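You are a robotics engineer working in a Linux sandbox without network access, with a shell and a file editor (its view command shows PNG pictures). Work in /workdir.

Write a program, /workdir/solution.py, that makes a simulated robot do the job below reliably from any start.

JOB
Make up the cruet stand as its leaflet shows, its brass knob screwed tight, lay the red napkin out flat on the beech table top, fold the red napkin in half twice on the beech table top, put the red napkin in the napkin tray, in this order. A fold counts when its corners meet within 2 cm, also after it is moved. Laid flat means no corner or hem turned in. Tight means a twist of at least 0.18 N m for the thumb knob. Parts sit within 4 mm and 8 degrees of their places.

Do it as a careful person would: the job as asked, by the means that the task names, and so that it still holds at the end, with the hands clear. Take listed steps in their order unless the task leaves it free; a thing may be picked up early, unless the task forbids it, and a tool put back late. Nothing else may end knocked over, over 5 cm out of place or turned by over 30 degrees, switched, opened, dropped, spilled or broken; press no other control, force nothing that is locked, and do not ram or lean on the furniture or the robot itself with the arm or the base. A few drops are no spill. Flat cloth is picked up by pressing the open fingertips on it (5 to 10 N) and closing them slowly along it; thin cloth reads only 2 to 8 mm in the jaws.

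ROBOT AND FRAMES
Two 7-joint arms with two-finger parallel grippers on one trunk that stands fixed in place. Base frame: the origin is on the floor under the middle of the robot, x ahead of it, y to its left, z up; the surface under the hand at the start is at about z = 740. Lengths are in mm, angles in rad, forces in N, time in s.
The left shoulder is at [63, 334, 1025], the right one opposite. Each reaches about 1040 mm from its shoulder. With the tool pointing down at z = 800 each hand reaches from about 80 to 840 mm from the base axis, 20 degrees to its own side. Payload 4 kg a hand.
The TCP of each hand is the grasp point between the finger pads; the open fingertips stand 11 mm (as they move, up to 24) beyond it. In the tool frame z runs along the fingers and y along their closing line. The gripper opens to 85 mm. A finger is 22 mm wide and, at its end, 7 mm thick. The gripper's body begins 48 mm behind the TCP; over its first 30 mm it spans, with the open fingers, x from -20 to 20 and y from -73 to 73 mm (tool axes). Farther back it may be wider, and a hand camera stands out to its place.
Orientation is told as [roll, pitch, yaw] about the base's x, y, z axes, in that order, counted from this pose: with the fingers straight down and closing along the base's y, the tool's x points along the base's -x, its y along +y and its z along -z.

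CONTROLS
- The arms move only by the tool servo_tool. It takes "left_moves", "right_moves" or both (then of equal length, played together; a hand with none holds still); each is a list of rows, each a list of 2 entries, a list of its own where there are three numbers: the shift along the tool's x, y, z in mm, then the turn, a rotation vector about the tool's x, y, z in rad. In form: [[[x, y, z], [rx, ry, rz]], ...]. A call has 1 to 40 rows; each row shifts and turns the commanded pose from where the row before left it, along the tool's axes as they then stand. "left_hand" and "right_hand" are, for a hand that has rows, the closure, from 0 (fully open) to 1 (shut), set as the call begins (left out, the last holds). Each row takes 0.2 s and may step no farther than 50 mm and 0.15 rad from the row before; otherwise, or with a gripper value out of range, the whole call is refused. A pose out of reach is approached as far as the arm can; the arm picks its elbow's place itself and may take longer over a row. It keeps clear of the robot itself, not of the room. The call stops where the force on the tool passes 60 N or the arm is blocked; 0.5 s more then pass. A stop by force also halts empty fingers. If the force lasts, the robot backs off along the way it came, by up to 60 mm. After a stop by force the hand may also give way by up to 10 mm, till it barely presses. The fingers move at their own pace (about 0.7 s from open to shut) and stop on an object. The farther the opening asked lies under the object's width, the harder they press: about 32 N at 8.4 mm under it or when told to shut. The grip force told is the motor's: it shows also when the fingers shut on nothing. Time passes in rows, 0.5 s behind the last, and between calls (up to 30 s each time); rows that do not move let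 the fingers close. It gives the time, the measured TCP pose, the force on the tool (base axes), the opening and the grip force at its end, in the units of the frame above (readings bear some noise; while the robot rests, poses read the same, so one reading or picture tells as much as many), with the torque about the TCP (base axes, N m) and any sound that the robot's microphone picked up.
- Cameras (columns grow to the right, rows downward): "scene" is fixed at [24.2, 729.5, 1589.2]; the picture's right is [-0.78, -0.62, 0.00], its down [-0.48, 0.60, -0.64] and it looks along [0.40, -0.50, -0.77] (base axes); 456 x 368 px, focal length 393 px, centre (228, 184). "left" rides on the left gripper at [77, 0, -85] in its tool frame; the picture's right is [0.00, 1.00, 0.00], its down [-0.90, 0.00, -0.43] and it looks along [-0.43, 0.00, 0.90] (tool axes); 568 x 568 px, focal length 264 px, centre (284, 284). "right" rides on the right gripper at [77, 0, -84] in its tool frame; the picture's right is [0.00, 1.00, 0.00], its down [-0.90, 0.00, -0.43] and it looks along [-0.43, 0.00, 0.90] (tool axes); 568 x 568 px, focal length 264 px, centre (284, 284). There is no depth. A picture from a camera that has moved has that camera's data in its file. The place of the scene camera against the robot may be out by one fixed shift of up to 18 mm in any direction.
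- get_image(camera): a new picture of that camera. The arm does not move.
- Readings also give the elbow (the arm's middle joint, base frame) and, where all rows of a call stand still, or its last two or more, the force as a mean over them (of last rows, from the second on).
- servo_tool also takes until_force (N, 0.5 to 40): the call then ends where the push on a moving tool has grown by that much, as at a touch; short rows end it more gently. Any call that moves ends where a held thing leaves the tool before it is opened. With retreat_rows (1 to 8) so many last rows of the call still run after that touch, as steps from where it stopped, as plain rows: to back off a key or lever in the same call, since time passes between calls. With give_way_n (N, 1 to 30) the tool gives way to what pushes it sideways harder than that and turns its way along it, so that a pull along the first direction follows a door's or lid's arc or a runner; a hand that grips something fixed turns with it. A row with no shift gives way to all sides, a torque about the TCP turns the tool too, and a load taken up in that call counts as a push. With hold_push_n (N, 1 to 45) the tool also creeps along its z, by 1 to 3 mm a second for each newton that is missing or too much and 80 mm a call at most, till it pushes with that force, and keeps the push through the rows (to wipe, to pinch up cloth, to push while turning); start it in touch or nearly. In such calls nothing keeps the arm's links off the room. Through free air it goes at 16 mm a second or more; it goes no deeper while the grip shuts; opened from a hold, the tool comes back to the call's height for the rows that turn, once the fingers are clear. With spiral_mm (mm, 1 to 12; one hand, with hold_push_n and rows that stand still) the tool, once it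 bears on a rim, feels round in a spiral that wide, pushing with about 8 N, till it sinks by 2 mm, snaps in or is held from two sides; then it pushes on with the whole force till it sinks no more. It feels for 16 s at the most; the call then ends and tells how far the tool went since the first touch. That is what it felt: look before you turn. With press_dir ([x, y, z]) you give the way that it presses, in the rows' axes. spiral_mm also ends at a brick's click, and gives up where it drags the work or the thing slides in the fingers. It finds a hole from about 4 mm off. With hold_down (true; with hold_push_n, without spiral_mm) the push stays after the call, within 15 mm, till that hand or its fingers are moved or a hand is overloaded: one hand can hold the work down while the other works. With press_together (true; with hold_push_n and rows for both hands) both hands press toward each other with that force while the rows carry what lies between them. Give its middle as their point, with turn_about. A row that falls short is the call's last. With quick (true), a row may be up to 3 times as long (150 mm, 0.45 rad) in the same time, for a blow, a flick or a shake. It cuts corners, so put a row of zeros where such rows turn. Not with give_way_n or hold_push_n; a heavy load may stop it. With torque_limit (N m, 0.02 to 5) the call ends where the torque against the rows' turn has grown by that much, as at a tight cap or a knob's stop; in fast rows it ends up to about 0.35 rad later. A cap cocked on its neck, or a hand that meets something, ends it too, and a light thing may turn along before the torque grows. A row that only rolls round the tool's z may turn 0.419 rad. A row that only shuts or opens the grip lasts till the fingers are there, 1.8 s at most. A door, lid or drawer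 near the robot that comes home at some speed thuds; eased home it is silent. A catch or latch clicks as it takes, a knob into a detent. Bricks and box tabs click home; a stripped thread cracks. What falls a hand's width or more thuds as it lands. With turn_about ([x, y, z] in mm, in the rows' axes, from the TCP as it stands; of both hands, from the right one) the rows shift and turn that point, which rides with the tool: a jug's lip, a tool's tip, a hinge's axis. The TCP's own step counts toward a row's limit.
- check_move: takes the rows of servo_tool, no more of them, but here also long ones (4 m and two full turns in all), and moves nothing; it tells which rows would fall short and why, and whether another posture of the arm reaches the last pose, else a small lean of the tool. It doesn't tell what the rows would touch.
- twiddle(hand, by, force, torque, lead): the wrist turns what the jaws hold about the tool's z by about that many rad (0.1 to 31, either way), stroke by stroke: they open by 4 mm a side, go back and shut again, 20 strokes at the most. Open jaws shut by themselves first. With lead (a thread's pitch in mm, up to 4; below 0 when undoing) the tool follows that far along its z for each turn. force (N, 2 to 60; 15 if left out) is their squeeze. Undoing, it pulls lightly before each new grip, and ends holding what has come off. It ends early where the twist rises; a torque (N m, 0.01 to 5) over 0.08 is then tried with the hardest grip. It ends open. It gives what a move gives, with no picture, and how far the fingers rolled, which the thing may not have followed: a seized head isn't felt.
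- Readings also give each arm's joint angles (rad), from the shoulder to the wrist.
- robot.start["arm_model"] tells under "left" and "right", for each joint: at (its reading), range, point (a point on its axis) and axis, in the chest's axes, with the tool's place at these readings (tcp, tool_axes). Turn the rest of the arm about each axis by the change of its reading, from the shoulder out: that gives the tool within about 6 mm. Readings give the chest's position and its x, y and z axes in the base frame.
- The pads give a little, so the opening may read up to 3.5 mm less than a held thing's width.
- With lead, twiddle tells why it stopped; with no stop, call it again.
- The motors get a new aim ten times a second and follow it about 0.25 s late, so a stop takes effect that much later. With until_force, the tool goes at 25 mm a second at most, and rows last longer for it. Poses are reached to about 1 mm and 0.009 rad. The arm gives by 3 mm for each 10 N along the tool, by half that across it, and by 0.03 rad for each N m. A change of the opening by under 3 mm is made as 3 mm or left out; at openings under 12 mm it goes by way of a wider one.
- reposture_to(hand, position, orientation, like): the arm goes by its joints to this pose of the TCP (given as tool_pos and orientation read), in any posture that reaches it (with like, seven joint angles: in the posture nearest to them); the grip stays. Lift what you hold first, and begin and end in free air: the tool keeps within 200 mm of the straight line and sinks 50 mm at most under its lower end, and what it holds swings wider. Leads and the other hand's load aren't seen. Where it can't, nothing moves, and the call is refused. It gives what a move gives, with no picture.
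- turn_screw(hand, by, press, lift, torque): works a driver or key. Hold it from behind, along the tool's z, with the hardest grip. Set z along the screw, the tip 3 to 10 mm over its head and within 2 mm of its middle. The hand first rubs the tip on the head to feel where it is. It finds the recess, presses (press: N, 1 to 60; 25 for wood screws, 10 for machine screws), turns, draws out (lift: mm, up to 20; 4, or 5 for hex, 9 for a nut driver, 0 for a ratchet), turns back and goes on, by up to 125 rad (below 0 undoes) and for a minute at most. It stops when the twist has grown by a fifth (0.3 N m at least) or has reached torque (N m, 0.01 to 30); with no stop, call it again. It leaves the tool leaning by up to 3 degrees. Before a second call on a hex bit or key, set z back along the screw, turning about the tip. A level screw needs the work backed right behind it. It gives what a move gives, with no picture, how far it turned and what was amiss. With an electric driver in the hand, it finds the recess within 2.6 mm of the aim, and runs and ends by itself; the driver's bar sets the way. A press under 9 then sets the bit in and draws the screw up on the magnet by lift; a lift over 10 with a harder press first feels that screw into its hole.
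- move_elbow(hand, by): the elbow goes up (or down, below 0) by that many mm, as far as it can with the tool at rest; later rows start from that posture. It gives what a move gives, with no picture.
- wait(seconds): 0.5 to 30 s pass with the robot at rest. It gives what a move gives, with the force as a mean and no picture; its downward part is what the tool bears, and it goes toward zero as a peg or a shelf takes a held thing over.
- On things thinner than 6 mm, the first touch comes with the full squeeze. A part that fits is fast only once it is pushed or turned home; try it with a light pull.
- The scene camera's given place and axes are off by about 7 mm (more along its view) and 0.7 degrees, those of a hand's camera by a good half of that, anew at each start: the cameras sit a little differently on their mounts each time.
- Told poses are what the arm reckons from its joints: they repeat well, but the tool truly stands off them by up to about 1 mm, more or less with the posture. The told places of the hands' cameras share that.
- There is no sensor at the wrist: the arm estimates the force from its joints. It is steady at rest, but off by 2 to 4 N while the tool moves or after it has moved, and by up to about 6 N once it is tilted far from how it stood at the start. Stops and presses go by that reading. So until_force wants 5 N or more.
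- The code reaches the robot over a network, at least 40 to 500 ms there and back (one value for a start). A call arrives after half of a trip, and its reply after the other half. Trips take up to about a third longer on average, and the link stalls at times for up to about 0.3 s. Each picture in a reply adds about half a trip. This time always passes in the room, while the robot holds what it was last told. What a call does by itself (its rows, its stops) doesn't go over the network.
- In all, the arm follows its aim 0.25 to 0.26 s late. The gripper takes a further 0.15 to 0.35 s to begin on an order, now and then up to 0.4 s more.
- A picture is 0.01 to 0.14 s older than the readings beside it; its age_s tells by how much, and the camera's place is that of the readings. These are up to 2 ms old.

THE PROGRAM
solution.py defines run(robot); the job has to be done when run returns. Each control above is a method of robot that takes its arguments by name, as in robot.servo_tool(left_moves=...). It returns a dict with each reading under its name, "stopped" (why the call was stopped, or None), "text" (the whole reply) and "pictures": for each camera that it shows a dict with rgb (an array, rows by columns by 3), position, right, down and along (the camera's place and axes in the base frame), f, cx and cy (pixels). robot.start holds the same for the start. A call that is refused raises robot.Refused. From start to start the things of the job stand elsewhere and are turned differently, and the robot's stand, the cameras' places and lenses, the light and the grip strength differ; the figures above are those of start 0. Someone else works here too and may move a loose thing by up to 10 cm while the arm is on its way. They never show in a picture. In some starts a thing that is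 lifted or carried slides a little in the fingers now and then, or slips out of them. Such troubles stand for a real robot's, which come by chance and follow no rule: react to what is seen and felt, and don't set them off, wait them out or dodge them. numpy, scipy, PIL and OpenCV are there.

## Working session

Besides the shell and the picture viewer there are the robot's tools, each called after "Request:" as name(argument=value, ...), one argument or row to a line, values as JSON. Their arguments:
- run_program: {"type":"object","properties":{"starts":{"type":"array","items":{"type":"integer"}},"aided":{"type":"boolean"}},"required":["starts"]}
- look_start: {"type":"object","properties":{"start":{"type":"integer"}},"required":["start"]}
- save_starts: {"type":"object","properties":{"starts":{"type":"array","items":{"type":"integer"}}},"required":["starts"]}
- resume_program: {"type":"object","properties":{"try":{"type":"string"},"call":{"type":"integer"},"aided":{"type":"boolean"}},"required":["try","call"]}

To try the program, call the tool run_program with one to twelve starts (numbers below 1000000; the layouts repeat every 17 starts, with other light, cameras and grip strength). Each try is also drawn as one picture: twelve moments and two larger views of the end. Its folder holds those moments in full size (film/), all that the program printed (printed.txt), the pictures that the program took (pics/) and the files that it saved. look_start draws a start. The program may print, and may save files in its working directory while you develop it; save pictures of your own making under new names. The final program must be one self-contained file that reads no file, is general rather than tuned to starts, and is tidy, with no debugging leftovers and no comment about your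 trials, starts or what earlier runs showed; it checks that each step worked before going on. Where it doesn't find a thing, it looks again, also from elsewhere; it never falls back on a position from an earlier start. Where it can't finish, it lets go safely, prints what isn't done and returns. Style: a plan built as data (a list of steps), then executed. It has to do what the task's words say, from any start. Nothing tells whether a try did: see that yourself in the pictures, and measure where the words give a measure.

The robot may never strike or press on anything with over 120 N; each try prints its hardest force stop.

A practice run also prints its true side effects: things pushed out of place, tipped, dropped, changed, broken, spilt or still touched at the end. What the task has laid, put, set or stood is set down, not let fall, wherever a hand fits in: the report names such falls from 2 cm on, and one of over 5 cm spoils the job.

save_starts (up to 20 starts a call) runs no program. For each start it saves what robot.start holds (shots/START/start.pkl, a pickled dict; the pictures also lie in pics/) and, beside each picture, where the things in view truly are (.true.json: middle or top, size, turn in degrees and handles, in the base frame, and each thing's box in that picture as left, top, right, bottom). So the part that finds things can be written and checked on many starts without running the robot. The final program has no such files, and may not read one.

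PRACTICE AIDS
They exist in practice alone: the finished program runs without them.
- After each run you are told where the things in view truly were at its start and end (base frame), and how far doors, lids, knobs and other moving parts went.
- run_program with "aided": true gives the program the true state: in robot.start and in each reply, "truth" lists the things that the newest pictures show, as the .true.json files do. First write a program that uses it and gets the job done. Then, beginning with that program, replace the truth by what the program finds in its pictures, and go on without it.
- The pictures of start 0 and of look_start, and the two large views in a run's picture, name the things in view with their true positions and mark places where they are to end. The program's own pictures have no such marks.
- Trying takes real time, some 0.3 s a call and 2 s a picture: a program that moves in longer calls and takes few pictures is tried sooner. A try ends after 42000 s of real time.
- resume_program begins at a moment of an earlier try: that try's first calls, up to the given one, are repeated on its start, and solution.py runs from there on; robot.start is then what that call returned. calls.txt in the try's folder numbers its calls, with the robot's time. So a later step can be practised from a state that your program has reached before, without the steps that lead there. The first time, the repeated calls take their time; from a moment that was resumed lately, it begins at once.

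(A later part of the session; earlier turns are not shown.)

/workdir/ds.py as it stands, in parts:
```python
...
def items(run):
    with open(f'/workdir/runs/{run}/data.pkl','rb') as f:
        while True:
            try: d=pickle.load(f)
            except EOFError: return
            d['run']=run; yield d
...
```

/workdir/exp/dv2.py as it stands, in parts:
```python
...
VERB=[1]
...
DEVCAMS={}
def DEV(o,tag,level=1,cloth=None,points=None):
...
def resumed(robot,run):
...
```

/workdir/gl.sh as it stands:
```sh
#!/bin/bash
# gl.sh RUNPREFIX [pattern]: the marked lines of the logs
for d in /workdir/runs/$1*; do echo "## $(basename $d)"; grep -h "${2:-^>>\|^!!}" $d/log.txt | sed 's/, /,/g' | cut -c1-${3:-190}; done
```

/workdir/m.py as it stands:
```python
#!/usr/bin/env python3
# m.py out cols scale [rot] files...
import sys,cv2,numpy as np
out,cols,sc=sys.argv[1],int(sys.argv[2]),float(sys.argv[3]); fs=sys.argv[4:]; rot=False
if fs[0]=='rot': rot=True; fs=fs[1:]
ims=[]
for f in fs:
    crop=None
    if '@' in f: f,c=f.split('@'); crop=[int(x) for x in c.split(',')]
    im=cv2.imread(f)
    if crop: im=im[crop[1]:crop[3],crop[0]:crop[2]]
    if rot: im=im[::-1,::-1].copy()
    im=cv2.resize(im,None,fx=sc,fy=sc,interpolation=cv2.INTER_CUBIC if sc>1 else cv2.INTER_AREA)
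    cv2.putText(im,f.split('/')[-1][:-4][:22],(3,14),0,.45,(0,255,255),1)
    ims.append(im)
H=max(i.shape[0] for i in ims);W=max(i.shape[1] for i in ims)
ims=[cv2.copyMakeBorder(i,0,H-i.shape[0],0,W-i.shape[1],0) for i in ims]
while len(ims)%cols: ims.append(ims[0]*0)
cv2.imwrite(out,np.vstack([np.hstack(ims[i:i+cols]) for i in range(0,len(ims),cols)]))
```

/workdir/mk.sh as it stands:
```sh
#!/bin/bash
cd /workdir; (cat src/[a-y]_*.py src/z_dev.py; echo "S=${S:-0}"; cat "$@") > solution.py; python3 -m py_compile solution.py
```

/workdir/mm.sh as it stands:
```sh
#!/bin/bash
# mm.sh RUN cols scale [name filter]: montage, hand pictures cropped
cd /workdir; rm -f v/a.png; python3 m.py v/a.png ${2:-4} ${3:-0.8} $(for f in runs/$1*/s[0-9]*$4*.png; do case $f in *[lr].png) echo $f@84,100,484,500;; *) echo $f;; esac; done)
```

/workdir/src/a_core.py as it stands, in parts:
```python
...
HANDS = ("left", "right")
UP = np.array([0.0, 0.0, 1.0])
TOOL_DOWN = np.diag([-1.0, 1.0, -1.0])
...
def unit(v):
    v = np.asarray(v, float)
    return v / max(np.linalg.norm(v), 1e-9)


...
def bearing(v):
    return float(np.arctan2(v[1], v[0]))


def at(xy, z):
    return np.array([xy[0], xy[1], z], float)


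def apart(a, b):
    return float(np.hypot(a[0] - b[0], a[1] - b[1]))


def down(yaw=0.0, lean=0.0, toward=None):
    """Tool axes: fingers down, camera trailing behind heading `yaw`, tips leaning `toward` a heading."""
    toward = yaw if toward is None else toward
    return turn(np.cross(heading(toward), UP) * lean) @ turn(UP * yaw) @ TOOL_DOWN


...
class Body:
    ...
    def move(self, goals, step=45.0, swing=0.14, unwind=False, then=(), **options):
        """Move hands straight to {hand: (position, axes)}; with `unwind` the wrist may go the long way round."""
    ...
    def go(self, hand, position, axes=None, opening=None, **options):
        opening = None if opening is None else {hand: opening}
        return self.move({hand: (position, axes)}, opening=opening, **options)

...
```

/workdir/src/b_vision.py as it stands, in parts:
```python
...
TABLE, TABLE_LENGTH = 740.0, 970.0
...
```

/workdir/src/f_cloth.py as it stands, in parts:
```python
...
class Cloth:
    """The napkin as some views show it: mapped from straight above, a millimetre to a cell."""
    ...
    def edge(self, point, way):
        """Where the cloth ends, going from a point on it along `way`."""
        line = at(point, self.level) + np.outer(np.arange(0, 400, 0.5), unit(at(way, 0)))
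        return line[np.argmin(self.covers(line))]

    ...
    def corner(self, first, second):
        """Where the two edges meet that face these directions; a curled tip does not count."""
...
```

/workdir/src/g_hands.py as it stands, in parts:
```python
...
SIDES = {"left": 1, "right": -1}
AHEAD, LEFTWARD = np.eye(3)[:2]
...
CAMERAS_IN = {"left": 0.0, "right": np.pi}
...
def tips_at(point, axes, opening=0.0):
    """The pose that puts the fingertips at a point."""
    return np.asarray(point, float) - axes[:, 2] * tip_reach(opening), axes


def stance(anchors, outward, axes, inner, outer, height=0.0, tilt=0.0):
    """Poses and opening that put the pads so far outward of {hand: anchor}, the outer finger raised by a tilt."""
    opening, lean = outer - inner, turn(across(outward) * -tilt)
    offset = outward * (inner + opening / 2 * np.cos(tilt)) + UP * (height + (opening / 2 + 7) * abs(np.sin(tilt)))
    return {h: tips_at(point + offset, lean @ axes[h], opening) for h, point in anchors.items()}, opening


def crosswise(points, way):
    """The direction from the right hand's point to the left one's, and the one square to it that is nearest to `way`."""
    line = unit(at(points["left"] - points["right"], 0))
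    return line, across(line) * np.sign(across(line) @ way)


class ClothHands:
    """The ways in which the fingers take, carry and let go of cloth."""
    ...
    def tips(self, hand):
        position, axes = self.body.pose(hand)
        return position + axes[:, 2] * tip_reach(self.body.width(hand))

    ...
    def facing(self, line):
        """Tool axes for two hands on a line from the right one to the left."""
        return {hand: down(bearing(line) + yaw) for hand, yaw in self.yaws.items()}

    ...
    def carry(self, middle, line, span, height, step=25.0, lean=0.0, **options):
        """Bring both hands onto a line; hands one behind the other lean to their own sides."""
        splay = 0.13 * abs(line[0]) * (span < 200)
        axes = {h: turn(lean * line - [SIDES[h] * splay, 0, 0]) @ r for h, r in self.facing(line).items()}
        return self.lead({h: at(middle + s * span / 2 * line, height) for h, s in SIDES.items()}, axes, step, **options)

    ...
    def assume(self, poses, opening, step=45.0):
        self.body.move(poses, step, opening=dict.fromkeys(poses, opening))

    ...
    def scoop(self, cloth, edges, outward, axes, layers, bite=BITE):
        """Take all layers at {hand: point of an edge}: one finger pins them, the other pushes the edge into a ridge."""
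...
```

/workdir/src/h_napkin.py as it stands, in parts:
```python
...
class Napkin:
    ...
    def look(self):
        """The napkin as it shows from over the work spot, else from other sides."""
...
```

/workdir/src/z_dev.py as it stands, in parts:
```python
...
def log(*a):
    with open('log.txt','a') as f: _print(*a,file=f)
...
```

```bash
cd /workdir; ./gl.sh 104; ./mm.sh 104 4 0.7
```

```text
## 104_start4
>>   same 0.75 0.00
>>   scooped  #20 [[307,229,741],[321,-84,741],[633,-79,742],[620,211,741]] tips [([400,420,1060],51.9),([593,75,742],2.0)]
>>   c0.08    #22 [[307,229,741],[321,-84,741],[630,-69,741],[618,200,741]] tips [([400,420,1060],51.9),([572,75,769],2.0)]
>>   mid      #24 [[307,229,741],[322,-84,741],[500,42,748],[498,86,771]] tips [([400,420,1060],51.9),([463,75,852],2.0)]
>>   c0.8     #26 [[306,229,741],[322,-84,741],[483,46,743],[451,79,752]] tips [([400,420,1060],51.9),([386,75,807],2.0)]
>>   c0.94    #28 [[302,230,741],[322,-84,741],[454,32,746],[434,80,747]] tips [([400,420,1060],51.9),([351,75,776],2.0)]
>>   down     #30 [[301,230,741],[322,-85,741],[447,32,745],[422,79,748]] tips [([400,420,1060],51.9),([335,76,754],2.0)]
>>   opened   #34 [[301,229,741],[322,-85,741],[447,30,745],[423,78,749]] tips [([400,420,1060],51.9),([354,77,770],49.9)]
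>>   s15      #36 [[301,229,741],[322,-85,741],[447,28,745],[423,77,749]] tips [([400,420,1060],51.9),([338,76,770],49.9)]
>>   s30      #38 [[301,229,741],[322,-85,741],[447,28,745],[423,77,749]] tips [([400,420,1060],51.9),([323,76,770],49.9)]
>>   s50      #40 [[301,229,741],[322,-85,741],[447,28,745],[423,77,749]] tips [([400,420,1060],51.9),([303,75,790],49.9)]
>> strip call 45 t 937.3 open 0.46 area 0.427 [[301,229,741],[322,-85,741],[447,28,745],[423,77,749]]
```

View /workdir/v/a.png

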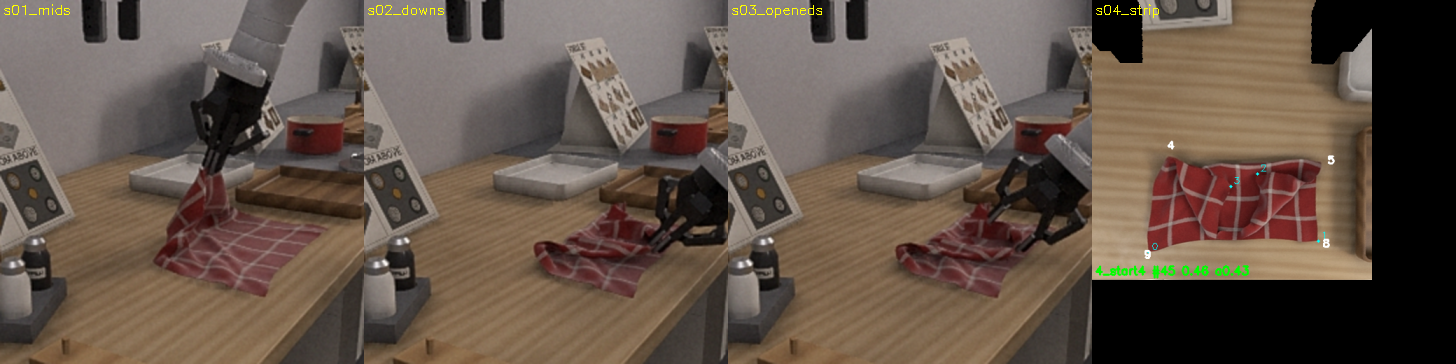

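```bash
cd /workdir && cat > exp/k1.py <<'E'
DEVCAMS.update(down='lrs',high='lr')
VERB[0]=2
def slip_out(self,ahead):
    body=self.body
    held={h:(self.tips(h),body.aim[h][1]) for h in self.holding}; self.holding=()
    def stand(opening,by=0,up=0,step=45):
        self.assume({h:tips_at(p+r[:,1]*np.sign(r[2,1])*opening/2+by*ahead+up*UP,r,opening) for h,(p,r) in held.items()},opening,step)
    for opening in (16,32,50): stand(opening)
    DEV(self,'opened')
    for by,up in ((15,0),(30,0),(45,15)):
        stand(50,by,up,5); DEV(self,f's{by}')
    self.body.move({h:tips_at(p+110*UP,down(bearing(r[:,1])-np.pi/2),50) for h,(p,r) in held.items()})
ClothHands.slip_out=slip_out
def fold1(self,cloth,near=430,inset=38,lean=0.62,tab=26,shift=0):
    hands,body=self.hands,self.body; way=-AHEAD
    corners={k:cloth.corner(-way,s*LEFTWARD) for k,s in SIDES.items()}
    line,outward=crosswise(corners,-way); hands.yaws=CAMERAS_IN
    edges={h:cloth.edge(corners[h]-s*inset*line-25*outward,outward) for h,s in SIDES.items()}
    hands.scoop(cloth,edges,outward,hands.facing(line),1); DEV(self,'scooped')
    held=[hands.tips(h) for h in HANDS]; start,span=np.mean(held,0),apart(*held)
    y=cloth.middle[1]
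    hands.carry(start,line,span,TABLE+30)
    hands.carry([near+175,y,0],LEFTWARD,span,TABLE+150,15); DEV(self,'pulled')
    hands.carry([near+100,y,0],LEFTWARD,span,TABLE+95,15); DEV(self,'high')
    goals={h:Cloth([self.place.look(h)],[near,y+s*159,0],130).corner(way,s*LEFTWARD) for h,s in SIDES.items()}
    log('>> goals',{h:g.round(1).tolist() for h,g in goals.items()})
    line,ahead=crosswise(goals,way); end=sum(goals.values())/2-tab*ahead+shift*line
    for back,height,l in ((40,62,0.7),(14,34,1),(0,14,1)):
        hands.carry(end-back*ahead,line,span,TABLE+2+height,15,lean=-l*lean); DEV(self,'down' if back==0 else f'b{back}')
    hands.slip_out(ahead)
def run(robot):
    nk,b=resumed(robot,'094')
    fold1(nk,nk.look())
    cl=nk.look(); DEV(nk,'strip',1,cl)
E
python3 -c "
import numpy as np
from scipy.spatial.transform import Rotation as R
print(R.from_rotvec(np.array([0,-0.6,0])).as_matrix()@[0,0,-1])"
S=4 ./mk.sh exp/dv2.py exp/k1.py
```

```text
[ 0.56464247  0.         -0.82533561]
```

Request:
resume_program(
  try="096_start4",
  call=429,
  aided=true,
)

```text
start 4: the program crashed; ended at 947 s after 47 calls; force stops 0; side effects: none; picture: runs/105_start4/film.png
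truly, at the start (base frame, mm): cruet stand middle [565.0, 253.0, 803.0], turned -69.0 degrees; handle post middle [419.0, 491.0, 796.0], turned -93.0 degrees; salt shaker middle [400.0, 207.0, 778.0], turned 45.0 degrees; pepper shaker middle [279.0, 488.0, 778.0], turned 118.0 degrees; sesame oil cruet middle [468.0, 397.0, 784.0], turned -160.0 degrees; rice vinegar cruet middle [373.0, 306.0, 784.0], turned 91.0 degrees; thumb knob middle [346.0, 537.0, 756.0], turned 165.0 degrees; red napkin middle [661.0, -243.0, 770.0], its own corners [[610.0, -124.0, 759.0], [573.0, -307.0, 756.0], [730.0, -357.0, 757.0], [742.0, -178.0, 757.0]], 32% lying open; beech table top top [598.0, 50.0, 740.0], turned -90.0 degrees; napkin tray top [408.0, -270.0, 745.0], turned -90.0 degrees; linen basket middle [659.0, -244.0, 758.0], turned -95.0 degrees; peg board middle [389.0, 492.0, 755.0], turned -93.0 degrees; napkin tray middle [408.0, -270.0, 754.0], turned -90.0 degrees; leaflet middle [800.0, 292.0, 873.0], turned -86.0 degrees
truly, at the end (base frame, mm): cruet stand middle [563.0, 441.0, 803.0], turned -69.0 degrees; handle post middle [562.0, 441.0, 810.0], turned -75.0 degrees; salt shaker middle [512.0, 462.0, 790.0], turned 30.0 degrees; pepper shaker middle [540.0, 390.0, 790.0], turned -159.0 degrees; sesame oil cruet middle [584.0, 491.0, 796.0], turned 87.0 degrees; rice vinegar cruet middle [614.0, 418.0, 796.0], turned -120.0 degrees; thumb knob middle [563.0, 441.0, 865.0], turned 165.0 degrees; red napkin middle [482.0, 58.0, 744.0], its own corners [[395.0, 211.0, 741.0], [429.0, -99.0, 741.0], [461.0, -93.0, 753.0], [448.0, 200.0, 758.0]], 47% lying open; beech table top top [598.0, 50.0, 740.0], turned -90.0 degrees; napkin tray top [408.0, -270.0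, 745.0], turned -90.0 degrees; napkin tray middle [408.0, -270.0, 754.0], turned -90.0 degrees; peg board middle [389.0, 492.0, 755.0], turned -92.0 degrees; linen basket middle [657.0, -244.0, 758.0], turned -94.0 degrees; leaflet middle [800.0, 292.0, 873.0], turned -86.0 degrees; splash collar middle [373.0, -565.0, 753.0], turned -90.0 degrees
Traceback (most recent call last):
  File "solution.py", line 2222, in run
    cl=nk.look(); DEV(nk,'strip',1,cl)
  File "solution.py", line 1808, in look
    self.hands.part()
    ~~~~~~~~~~~~~~~^^
  File "solution.py", line 1769, in part
    body.move({h: (p, body.leaning(h, p, body.aim[h][1], 0.985)) for h, p in goals.items()})
    ~~~~~~~~~^^^^^^^^^^^^^^^^^^^^^^^^^^^^^^^^^^^^^^^^^^^^^^^^^^^^^^^^^^^^^^^^^^^^^^^^^^^^^^^
  File "solution.py", line 236, in move
    return self.play({h: glide(self.aim[h], g, count, spins[h]) for h, g in goals.items()}, **options)
           ~~~~~~~~~^^^^^^^^^^^^^^^^^^^^^^^^^^^^^^^^^^^^^^^^^^^^^^^^^^^^^^^^^^^^^^^^^^^^^^^^^^^^^^^^^^
  File "solution.py", line 196, in play
    raise OutOfReach(f"the {hand} hand cannot reach {np.round(aim_p)}")
<run_path>.OutOfReach: the left hand cannot reach [416. 323. 950.]
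```

```bash
cd /workdir; ./gl.sh 105; ./mm.sh 105 3 0.8
```

```text
## 105_start4
>>   same 0.75 0.01
>>   scooped  #18 [[307,228,741],[322,-84,741],[604,-75,751],[579,213,763]] tips [([579,191,744],2.0),([590,-41,742],2.0)]
>>   pulled   #21 [[396,211,741],[429,-98,741],[612,-84,898],[607,207,908]] tips [([606,185,890],2.0),([605,-46,889],2.0)]
>>   high     #24 [[395,211,741],[429,-98,741],[537,-85,842],[532,207,851]] tips [([531,185,833],2.0),([531,-46,834],2.0)]
>> goals {'left': [389.3,214.6,741.0],'right': [424.1,-101.8,741.0]}
>>   b40      #28 [[395,211,741],[429,-98,741],[490,-91,813],[448,199,827]] tips [([460,179,803],2.0),([485,-51,803],2.0)]
>>   b14      #30 03 [395,211,741] [23,-15,56] 12 [429,-98,741] [34,4,44] tips [([435,176,775],2.0),([460,-54,775],2.0)]
>>   down     #34 03 [394,211,741] [10,-17,36] 12 [429,-98,741] [21,3,24] tips [([421,173,754],2.0),([446,-56,754],2.0)]
>>   opened   #38 03 [395,211,741] [53,-12,17] 12 [429,-99,741] [35,5,4] tips [([441,176,767],49.9),([467,-54,768],49.9)]
>>   s15      #40 03 [395,211,741] [53,-11,17] 12 [429,-99,741] [36,7,6] tips [([426,174,767],49.9),([452,-56,768],49.9)]
>>   s30      #42 03 [395,211,741] [53,-11,17] 12 [429,-99,741] [32,6,12] tips [([411,172,767],49.9),([437,-57,768],49.9)]
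>>   s45      #44 03 [395,211,741] [53,-11,17] 12 [429,-99,741] [32,6,12] tips [([397,170,782],49.9),([422,-59,783],49.9)]
```

View /workdir/v/a.png

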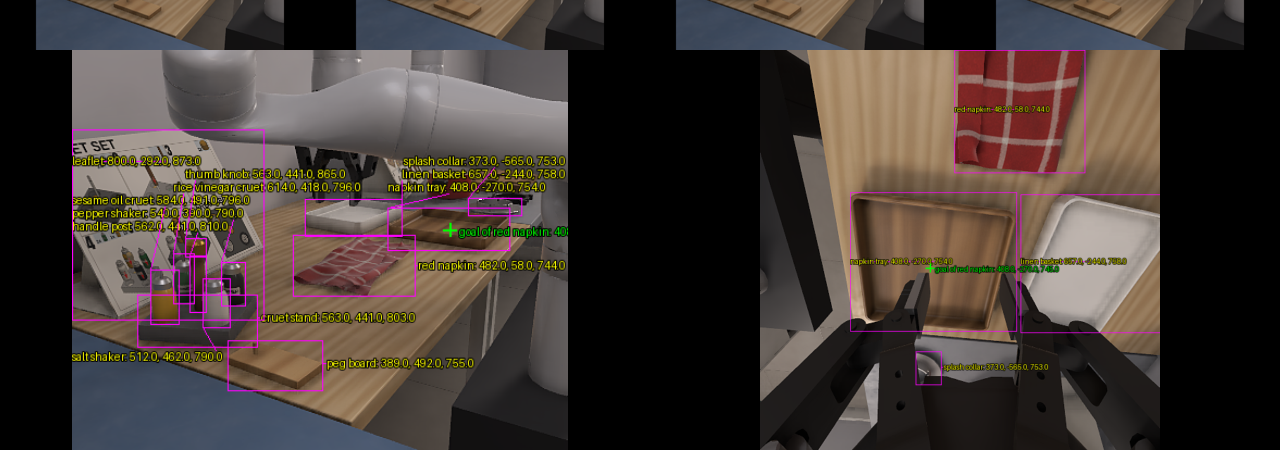

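```bash
cd /workdir; ls runs/105_start4 runs/105_start4/film | head -40; python3 m.py v/a.png 1 1.0 runs/105_start4/film.png; python3 -c "
import cv2; im=cv2.imread('/workdir/runs/105_start4/film.png'); print(im.shape); h=im.shape[0]; cv2.imwrite('/workdir/v/a.png',im[int(h*0.55):])"
```

```text
runs/105_start4:
calls.txt
data.pkl
film
film.png
log.txt
pics
printed.txt
s01_highl.png
s02_highr.png
s03_downl.png
s04_downr.png
s05_downs.png
solution.py

runs/105_start4/film:
00_894s.png
01_920s.png
02_923s.png
03_928s.png
04_931s.png
05_933s.png
06_933s.png
07_937s.png
08_939s.png
09_940s.png
10_942s.png
11_947s.png
(1000, 1280, 3)
```

View /workdir/v/a.png

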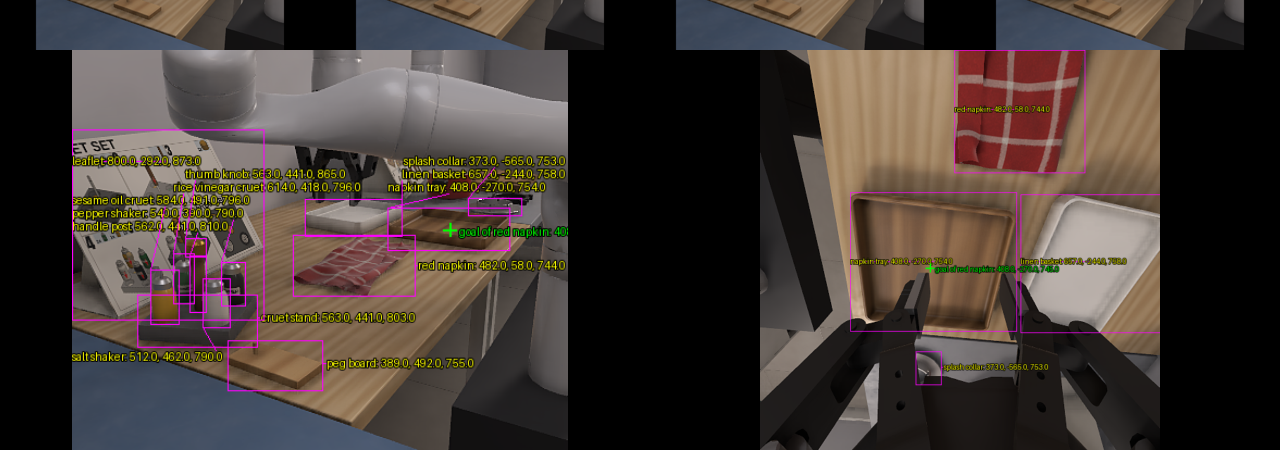

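```bash
cd /workdir && sed -n 34,40p runs/102_start4/calls.txt | cut -c1-150; grep -n "^#3[4-8]" runs/102_start4/log.txt | cut -c1-200; tail -3 runs/102_start4/calls.txt | cut -c1-100
cat > exp/k2.py <<'E'
DEVCAMS.update(s20='r',b0='r',b20='r',b40='r',end='r',start='r',opened='r')
VERB[0]=3
def run(robot):
    nk,b=resumed(robot,'099'); hands,h=nk.hands,'left'
    held,axes=hands.tips(h),b.aim[h][1]; upper=axes[:,1]*np.sign(axes[2,1]); ahead=-unit(at(upper,0)); level=TABLE+8
    R=down(0,0.55); b.go('right',[300,-100,950],TOOL_DOWN); b.go('right',[300,120,900],TOOL_DOWN);
    try: b.go('right',[335,150,800],R)
    except Failed as e: log('!!',e)
    DEV(nk,'start')
    for op in (16,32,50): b.go(h,*tips_at(held+upper*op/2,axes,op),opening=op)
    DEV(nk,'opened')
    b.go(h,*tips_at(held+upper*25+20*ahead,axes,50),step=5); DEV(nk,'s20')
    upright={h:down(bearing(axes[:,1])-np.pi/2)}
    for inner,height in ((-16,10),(0,7),(20,5),(40,4),(46,40)):
        hands.assume(*stance({h:at(held,level)},ahead,upright,inner,inner+60,height),5); DEV(nk,f'b{inner}')
    DEV(nk,'end')
    cl=nk.look(); DEV(nk,'packet',1,cl)
E
S=4 ./mk.sh exp/dv2.py exp/k2.py
```

```text
34 74.3 s get_image
35 76.8 s servo_tool
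36 77.6 s servo_tool
37 78.3 s servo_tool
38 79.0 s servo_tool
39 79.8 s servo_tool
40 79.9 s get_image
44:#34   pic scene [[414.0, 218.0, 744.0], [411.0, 181.0, 791.0], [426.0, 157.0, 797.0], [420.0, 212.0, 742.0]] 0.27
46:#35 998.0 servo L2 [463.9, 200.6, 778.1] [0.7, 0.0, -3.1] q[2.0, -0.5, 0.5, 0.6] F[2, 1, 1] w2.3 g25.1  [3s] 
47:#36   pic left [[415.0, 220.0, 744.0], [410.0, 197.0, 769.0], [425.0, 172.0, 777.0], [421.0, 214.0, 742.0]] 0.27
48:#37   pic scene [[415.0, 220.0, 744.0], [410.0, 197.0, 769.0], [425.0, 172.0, 777.0], [421.0, 214.0, 742.0]] 0.27
50:#38 999.4 servo L1 [463.8, 194.0, 783.2] [0.7, 0.0, -3.1] q[2.0, -0.5, 0.5, 0.6] F[0, 1, 0] w16.5 g0.1  [4s] 
535 1024.6 s servo_tool
536 1026.2 s servo_tool
537 1026.2 s get_image
```

Request:
resume_program(
  try="102_start4",
  call=516,
  aided=true,
)

```text
start 4: the program crashed; ended at 1005 s after 2 calls; force stops 0; side effects: tt napkin is still touched; picture: runs/106_start4/film.png
truly, at the start (base frame, mm): cruet stand middle [565.0, 253.0, 803.0], turned -69.0 degrees; handle post middle [419.0, 491.0, 796.0], turned -93.0 degrees; salt shaker middle [400.0, 207.0, 778.0], turned 45.0 degrees; pepper shaker middle [279.0, 488.0, 778.0], turned 118.0 degrees; sesame oil cruet middle [468.0, 397.0, 784.0], turned -160.0 degrees; rice vinegar cruet middle [373.0, 306.0, 784.0], turned 91.0 degrees; thumb knob middle [346.0, 537.0, 756.0], turned 165.0 degrees; red napkin middle [661.0, -243.0, 770.0], its own corners [[610.0, -124.0, 759.0], [573.0, -307.0, 756.0], [730.0, -357.0, 757.0], [742.0, -178.0, 757.0]], 32% lying open; beech table top top [598.0, 50.0, 740.0], turned -90.0 degrees; napkin tray top [408.0, -270.0, 745.0], turned -90.0 degrees; linen basket middle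 [659.0, -244.0, 758.0], turned -95.0 degrees; peg board middle [389.0, 492.0, 755.0], turned -93.0 degrees; napkin tray middle [408.0, -270.0, 754.0], turned -90.0 degrees; leaflet middle [800.0, 292.0, 873.0], turned -86.0 degrees
truly, at the end (base frame, mm): cruet stand middle [563.0, 441.0, 803.0], turned -69.0 degrees; handle post middle [562.0, 441.0, 810.0], turned -75.0 degrees; salt shaker middle [512.0, 462.0, 790.0], turned 30.0 degrees; pepper shaker middle [540.0, 390.0, 790.0], turned -159.0 degrees; sesame oil cruet middle [584.0, 491.0, 796.0], turned 87.0 degrees; rice vinegar cruet middle [614.0, 418.0, 796.0], turned -120.0 degrees; thumb knob middle [563.0, 441.0, 865.0], turned 165.0 degrees; red napkin middle [494.0, 144.0, 749.0], its own corners [[415.0, 220.0, 744.0], [410.0, 197.0, 769.0], [425.0, 172.0, 777.0], [421.0, 214.0, 742.0]], 27% lying open; beech table top top [598.0, 50.0, 740.0], turned -90.0 degrees; napkin tray top [408.0, -270.0, 745.0], turned -90.0 degrees; peg board middle [389.0, 492.0, 755.0], turned -92.0 degrees; leaflet middle [800.0, 292.0, 873.0], turned -86.0 degrees; napkin tray middle [408.0, -270.0, 754.0], turned -90.0 degrees
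Traceback (most recent call last):
  File "solution.py", line 2194, in run
    R=down(0,0.55); b.go('right',[300,-100,950],TOOL_DOWN); b.go('right',[300,120,900],TOOL_DOWN);
                                                            ~~~~^^^^^^^^^^^^^^^^^^^^^^^^^^^^^^^^^
  File "solution.py", line 240, in go
    return self.move({hand: (position, axes)}, opening=opening, **options)
           ~~~~~~~~~^^^^^^^^^^^^^^^^^^^^^^^^^^^^^^^^^^^^^^^^^^^^^^^^^^^^^^
  File "solution.py", line 236, in move
    return self.play({h: glide(self.aim[h], g, count, spins[h]) for h, g in goals.items()}, **options)
           ~~~~~~~~~^^^^^^^^^^^^^^^^^^^^^^^^^^^^^^^^^^^^^^^^^^^^^^^^^^^^^^^^^^^^^^^^^^^^^^^^^^^^^^^^^^
  File "solution.py", line 196, in play
    raise OutOfReach(f"the {hand} hand cannot reach {np.round(aim_p)}")
<run_path>.OutOfReach: the right hand cannot reach [300. 120. 900.]
```

```bash
cd /workdir; ./gl.sh 106 '' 130; ./mm.sh 106 4 0.8
```

```text
## 106_start4[ WARN:0@0.009] global loadsave.cpp:275 findDecoder imread_('runs/106*/s[0-9]**.png'): can't open/read file: check file path/integrity
Traceback (most recent call last):
  File "/workdir/m.py", line 13, in <module>
    im=cv2.resize(im,None,fx=sc,fy=sc,interpolation=cv2.INTER_CUBIC if sc>1 else cv2.INTER_AREA)
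cv2.error: OpenCV(4.12.0) /io/opencv/modules/imgproc/src/resize.cpp:4208: error: (-215:Assertion failed) !ssize.empty() in function 'resize'
```

View /workdir/v/a.png

```text
The path /workdir/v/a.png does not exist. Please provide a valid path.
```

```bash
cd /workdir && python3 - <<'E'
s=open('/workdir/exp/k2.py').read()
a=s.index("    R=down(0,0.55)"); b=s.index("    DEV(nk,'start')")
s=s[:a]+s[b:]
s=s.replace("DEVCAMS.update(s20='r',b0='r',b20='r',b40='r',end='r',start='r',opened='r')","DEVCAMS.update(s20='l',b0='l',b20='l',b40='l',end='l',opened='l')")
open('/workdir/exp/k2.py','w').write(s)
E
S=4 ./mk.sh exp/dv2.py exp/k2.py
```

```text
(no output)
```

Request:
resume_program(
  try="102_start4",
  call=516,
  aided=true,
)

```text
start 4: the program ran to its end; ended at 1030 s after 23 calls; force stops 0; side effects: none; picture: runs/107_start4/film.png
truly, at the start (base frame, mm): cruet stand middle [565.0, 253.0, 803.0], turned -69.0 degrees; handle post middle [419.0, 491.0, 796.0], turned -93.0 degrees; salt shaker middle [400.0, 207.0, 778.0], turned 45.0 degrees; pepper shaker middle [279.0, 488.0, 778.0], turned 118.0 degrees; sesame oil cruet middle [468.0, 397.0, 784.0], turned -160.0 degrees; rice vinegar cruet middle [373.0, 306.0, 784.0], turned 91.0 degrees; thumb knob middle [346.0, 537.0, 756.0], turned 165.0 degrees; red napkin middle [661.0, -243.0, 770.0], its own corners [[610.0, -124.0, 759.0], [573.0, -307.0, 756.0], [730.0, -357.0, 757.0], [742.0, -178.0, 757.0]], 32% lying open; beech table top top [598.0, 50.0, 740.0], turned -90.0 degrees; napkin tray top [408.0, -270.0, 745.0], turned -90.0 degrees; linen basket middle [659.0, -244.0, 758.0], turned -95.0 degrees; peg board middle [389.0, 492.0, 755.0], turned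 -93.0 degrees; napkin tray middle [408.0, -270.0, 754.0], turned -90.0 degrees; leaflet middle [800.0, 292.0, 873.0], turned -86.0 degrees
truly, at the end (base frame, mm): cruet stand middle [563.0, 441.0, 803.0], turned -69.0 degrees; handle post middle [562.0, 441.0, 810.0], turned -75.0 degrees; salt shaker middle [512.0, 462.0, 790.0], turned 30.0 degrees; pepper shaker middle [540.0, 390.0, 790.0], turned -159.0 degrees; sesame oil cruet middle [584.0, 491.0, 796.0], turned 87.0 degrees; rice vinegar cruet middle [614.0, 418.0, 796.0], turned -120.0 degrees; thumb knob middle [563.0, 441.0, 865.0], turned 165.0 degrees; red napkin middle [495.0, 142.0, 747.0], its own corners [[416.0, 221.0, 745.0], [409.0, 198.0, 744.0], [416.0, 204.0, 744.0], [421.0, 214.0, 742.0]], 27% lying open; beech table top top [598.0, 50.0, 740.0], turned -90.0 degrees; napkin tray top [408.0, -270.0, 745.0], turned -90.0 degrees; peg board middle [389.0, 492.0, 755.0], turned -92.0 degrees; leaflet middle [800.0, 292.0, 873.0], turned -86.0 degrees
```

```bash
cd /workdir; ./gl.sh 107 '' 130; ./mm.sh 107 4 0.8
```

```text
## 107_start4
>>   start    #1 order 3012 [421,214,742] [[-6,6,2],[-11,-17,27],[4,-42,35]] SPREAD 59 49 tips [([465,185,760],2.3),([399,-419,106
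>>   opened   #5 order 3012 [421,214,742] [[-6,6,2],[-10,-18,12],[-1,-45,33]] SPREAD 59 51 tips [([466,166,776],50.5),([399,-420,1
>>   s20      #7 order 3102 [421,214,743] [[-12,-16,1],[-5,7,3],[-4,-9,6]] SPREAD 24 24 tips [([465,186,776],50.5),([399,-420,1069
>>   b-16     #9 order 3102 [421,214,743] [[-12,-16,1],[-5,7,3],[-4,-9,6]] SPREAD 24 24 tips [([464,199,759],60.3),([399,-420,1069
>>   b0       #11 order 3102 [421,214,743] [[-12,-16,1],[-5,7,3],[-4,-9,6]] SPREAD 24 24 tips [([464,215,755],60.3),([399,-420,106
>>   b20      #13 order 3210 [421,214,742] [[-5,-10,1],[-12,-16,2],[-5,7,3]] SPREAD 24 24 tips [([463,235,753],60.3),([399,-420,10
>>   b40      #15 order 3120 [421,214,742] [[-12,-16,2],[-5,-10,2],[-5,7,3]] SPREAD 24 24 tips [([463,255,752],60.3),([399,-420,10
>>   b46      #17 order 3120 [421,214,742] [[-12,-16,2],[-5,-10,2],[-5,7,3]] SPREAD 24 24 tips [([462,261,788],60.3),([399,-420,10
>>   end      #18 order 3120 [421,214,742] [[-12,-16,2],[-5,-10,2],[-5,7,3]] SPREAD 24 24 tips [([462,261,788],60.3),([399,-420,10
>> packet call 23 t 1029.6 open 0.27 area 0.246 order 3120 [421,214,742] [[-12,-16,2],[-5,-10,2],[-5,7,3]] SPREAD 24 24
```

View /workdir/v/a.png

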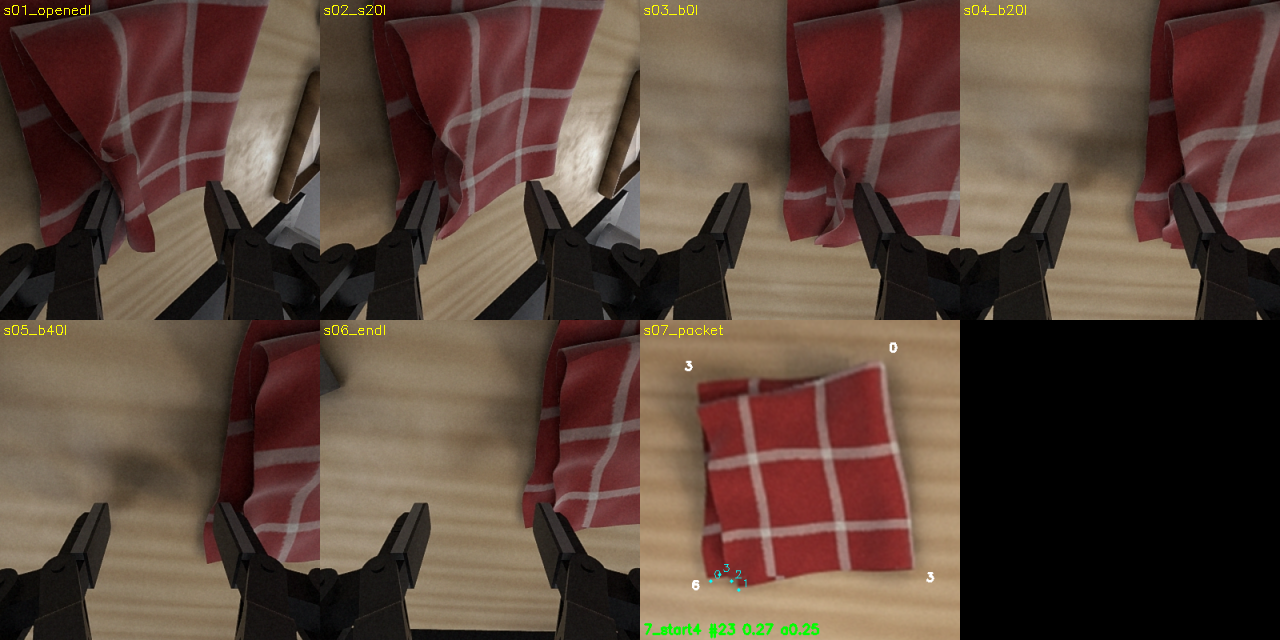

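```bash
cd /workdir && grep -n "def clearance" -B14 -A22 src/*.py | cut -d- -f3- | cut -c1-170; grep -n "def obstacles" -A16 src/e_cruet.py; grep -n "def clear_stand_away" -A22 src/e_cruet.py; cat /tmp/sub.py
```

```text
def hand_boxes(opening):
    """The gripper as boxes (lowest corner, highest corner) in the tool frame."""
    gap, tip = opening / 2, tip_reach(opening)
    finger = [((-11, gap, tip - 8), (11, gap + 7.5, tip)), ((-11, gap, tip - 30), (11, gap + 12, tip - 8)),
              ((-14, gap, tip - 48), (14, gap + 22, tip - 30))]
    mirrored = [((low[0], -high[1], low[2]), (high[0], -low[1], high[2])) for low, high in finger]
    wide = 62 + 0.13 * opening
    rest = [((-20, -wide + 14, -48), (20, -gap, tip - 48)), ((-20, gap, -48), (20, wide - 14, tip - 48)),
            ((-20, -wide, -78), (20, wide, -48)), ((-44, -wide, -110), (44, wide, -78)),
            ((-48, -48, -300), (48, 48, -110)), ((40, -26, -125), (100, 26, -70))]
    return np.array(finger + mirrored + rest, float)


src/b_vision.py:58:def clearance(position, axes, opening, cloud):
    """The least distance between the gripper in this pose and a cloud of points."""
    boxes, local = hand_boxes(opening), (cloud - position) @ axes
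    gaps = np.maximum(np.maximum(boxes[:, :1] - local, local - boxes[:, 1:]), 0)
    return float(np.linalg.norm(gaps, axis=2).min())


def droop(axes, opening):
    """How far the gripper's lowest corner hangs under the TCP."""
    return float(-(hand_boxes(opening) * axes[2]).min(1).sum(1).min())


class Eye:
    """What has been learnt about a hand camera: how it sits on its mount and how it renders beech."""

    def __init__(self):
        self.mount = np.zeros(6)
        self.beech = None


class View:
    """One picture from a hand camera."""

125:    def obstacles(self, without):
126-        parts = [part for part in (*self.loose.values(), *self.fitted_parts()) if part.shape is not without]
127-        return np.vstack([self.stand.cloud(), self.board, self.place.table.leaflet_cloud()]
128-                         + [part.cloud() for part in parts])
129-
130-    def rate(self, poses, opening, cloud):
131-        """How good these poses are for the hand, by room around it, reach and wrist; below 0 is no good."""
132-        arm, worth, wrist = self.body.arms[self.hand], [], []
133-        for index, (position, axes) in enumerate(poses):
134-            near = cloud[np.linalg.norm(cloud - position, axis=1) < 330]
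135-            room = clearance(position, axes, opening, near) if len(near) else np.inf
136-            if room < 1.5 or arm.stretch(position, axes) > 0.99:
137-                return -1.0
138-            joints, miss = self.body.foresee(self.hand, poses[:index + 1])
139-            worth.append(20 + min(room, 12) - min(miss, 30) - 30 * max(abs(joints[5]) - 1.85, 0))
140-            wrist.append(joints[6])
141-        winding = abs(wrap((max(wrist) + min(wrist)) / 2)) + np.ptp(wrist) / 2
466:    def clear_stand_away(self):
467-        """Move the finished stand to the left, so that the middle of the table is free."""
468-        arm = self.body.arms[self.hand]
469-        spots = [spot for spot in self.stand_spots() if arm.stretch(at(spot, 930), TOOL_DOWN) < 0.97]
470-        if spots:
471-            best = max(spots, key=lambda spot: spot[1] - 0.1 * apart(spot, self.stand.middle))
472-            if best[1] > self.stand.middle[1] + 25:
473-                self.move_stand(best)
474-
475-    def check(self):
476-        """Make sure that all parts still sit in their places."""
477-        views = self.look_at_stand()
478-        for shape in BOTTLES:
479-            if not self.is_home(views, shape):
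480-                self.fitted = [other for other in self.fitted if other is not shape]
481-                self.fit(shape)
482-
483-    def let_go(self):
484-        """Set down what the hand still holds and draw it clear; what is known of the parts no longer counts."""
485-        body, hand = self.body, self.hand
486-        body.play({hand: [body.aim[hand]] * 3})
487-        if self.held is not None and body.width(hand) > 8:
488-            try:
def sub(path, old, new, n=1):
    path='/workdir/'+path
    s=open(path).read(); assert s.count(old)>=1,(path,old); open(path,'w').write(s.replace(old,new,n))
```

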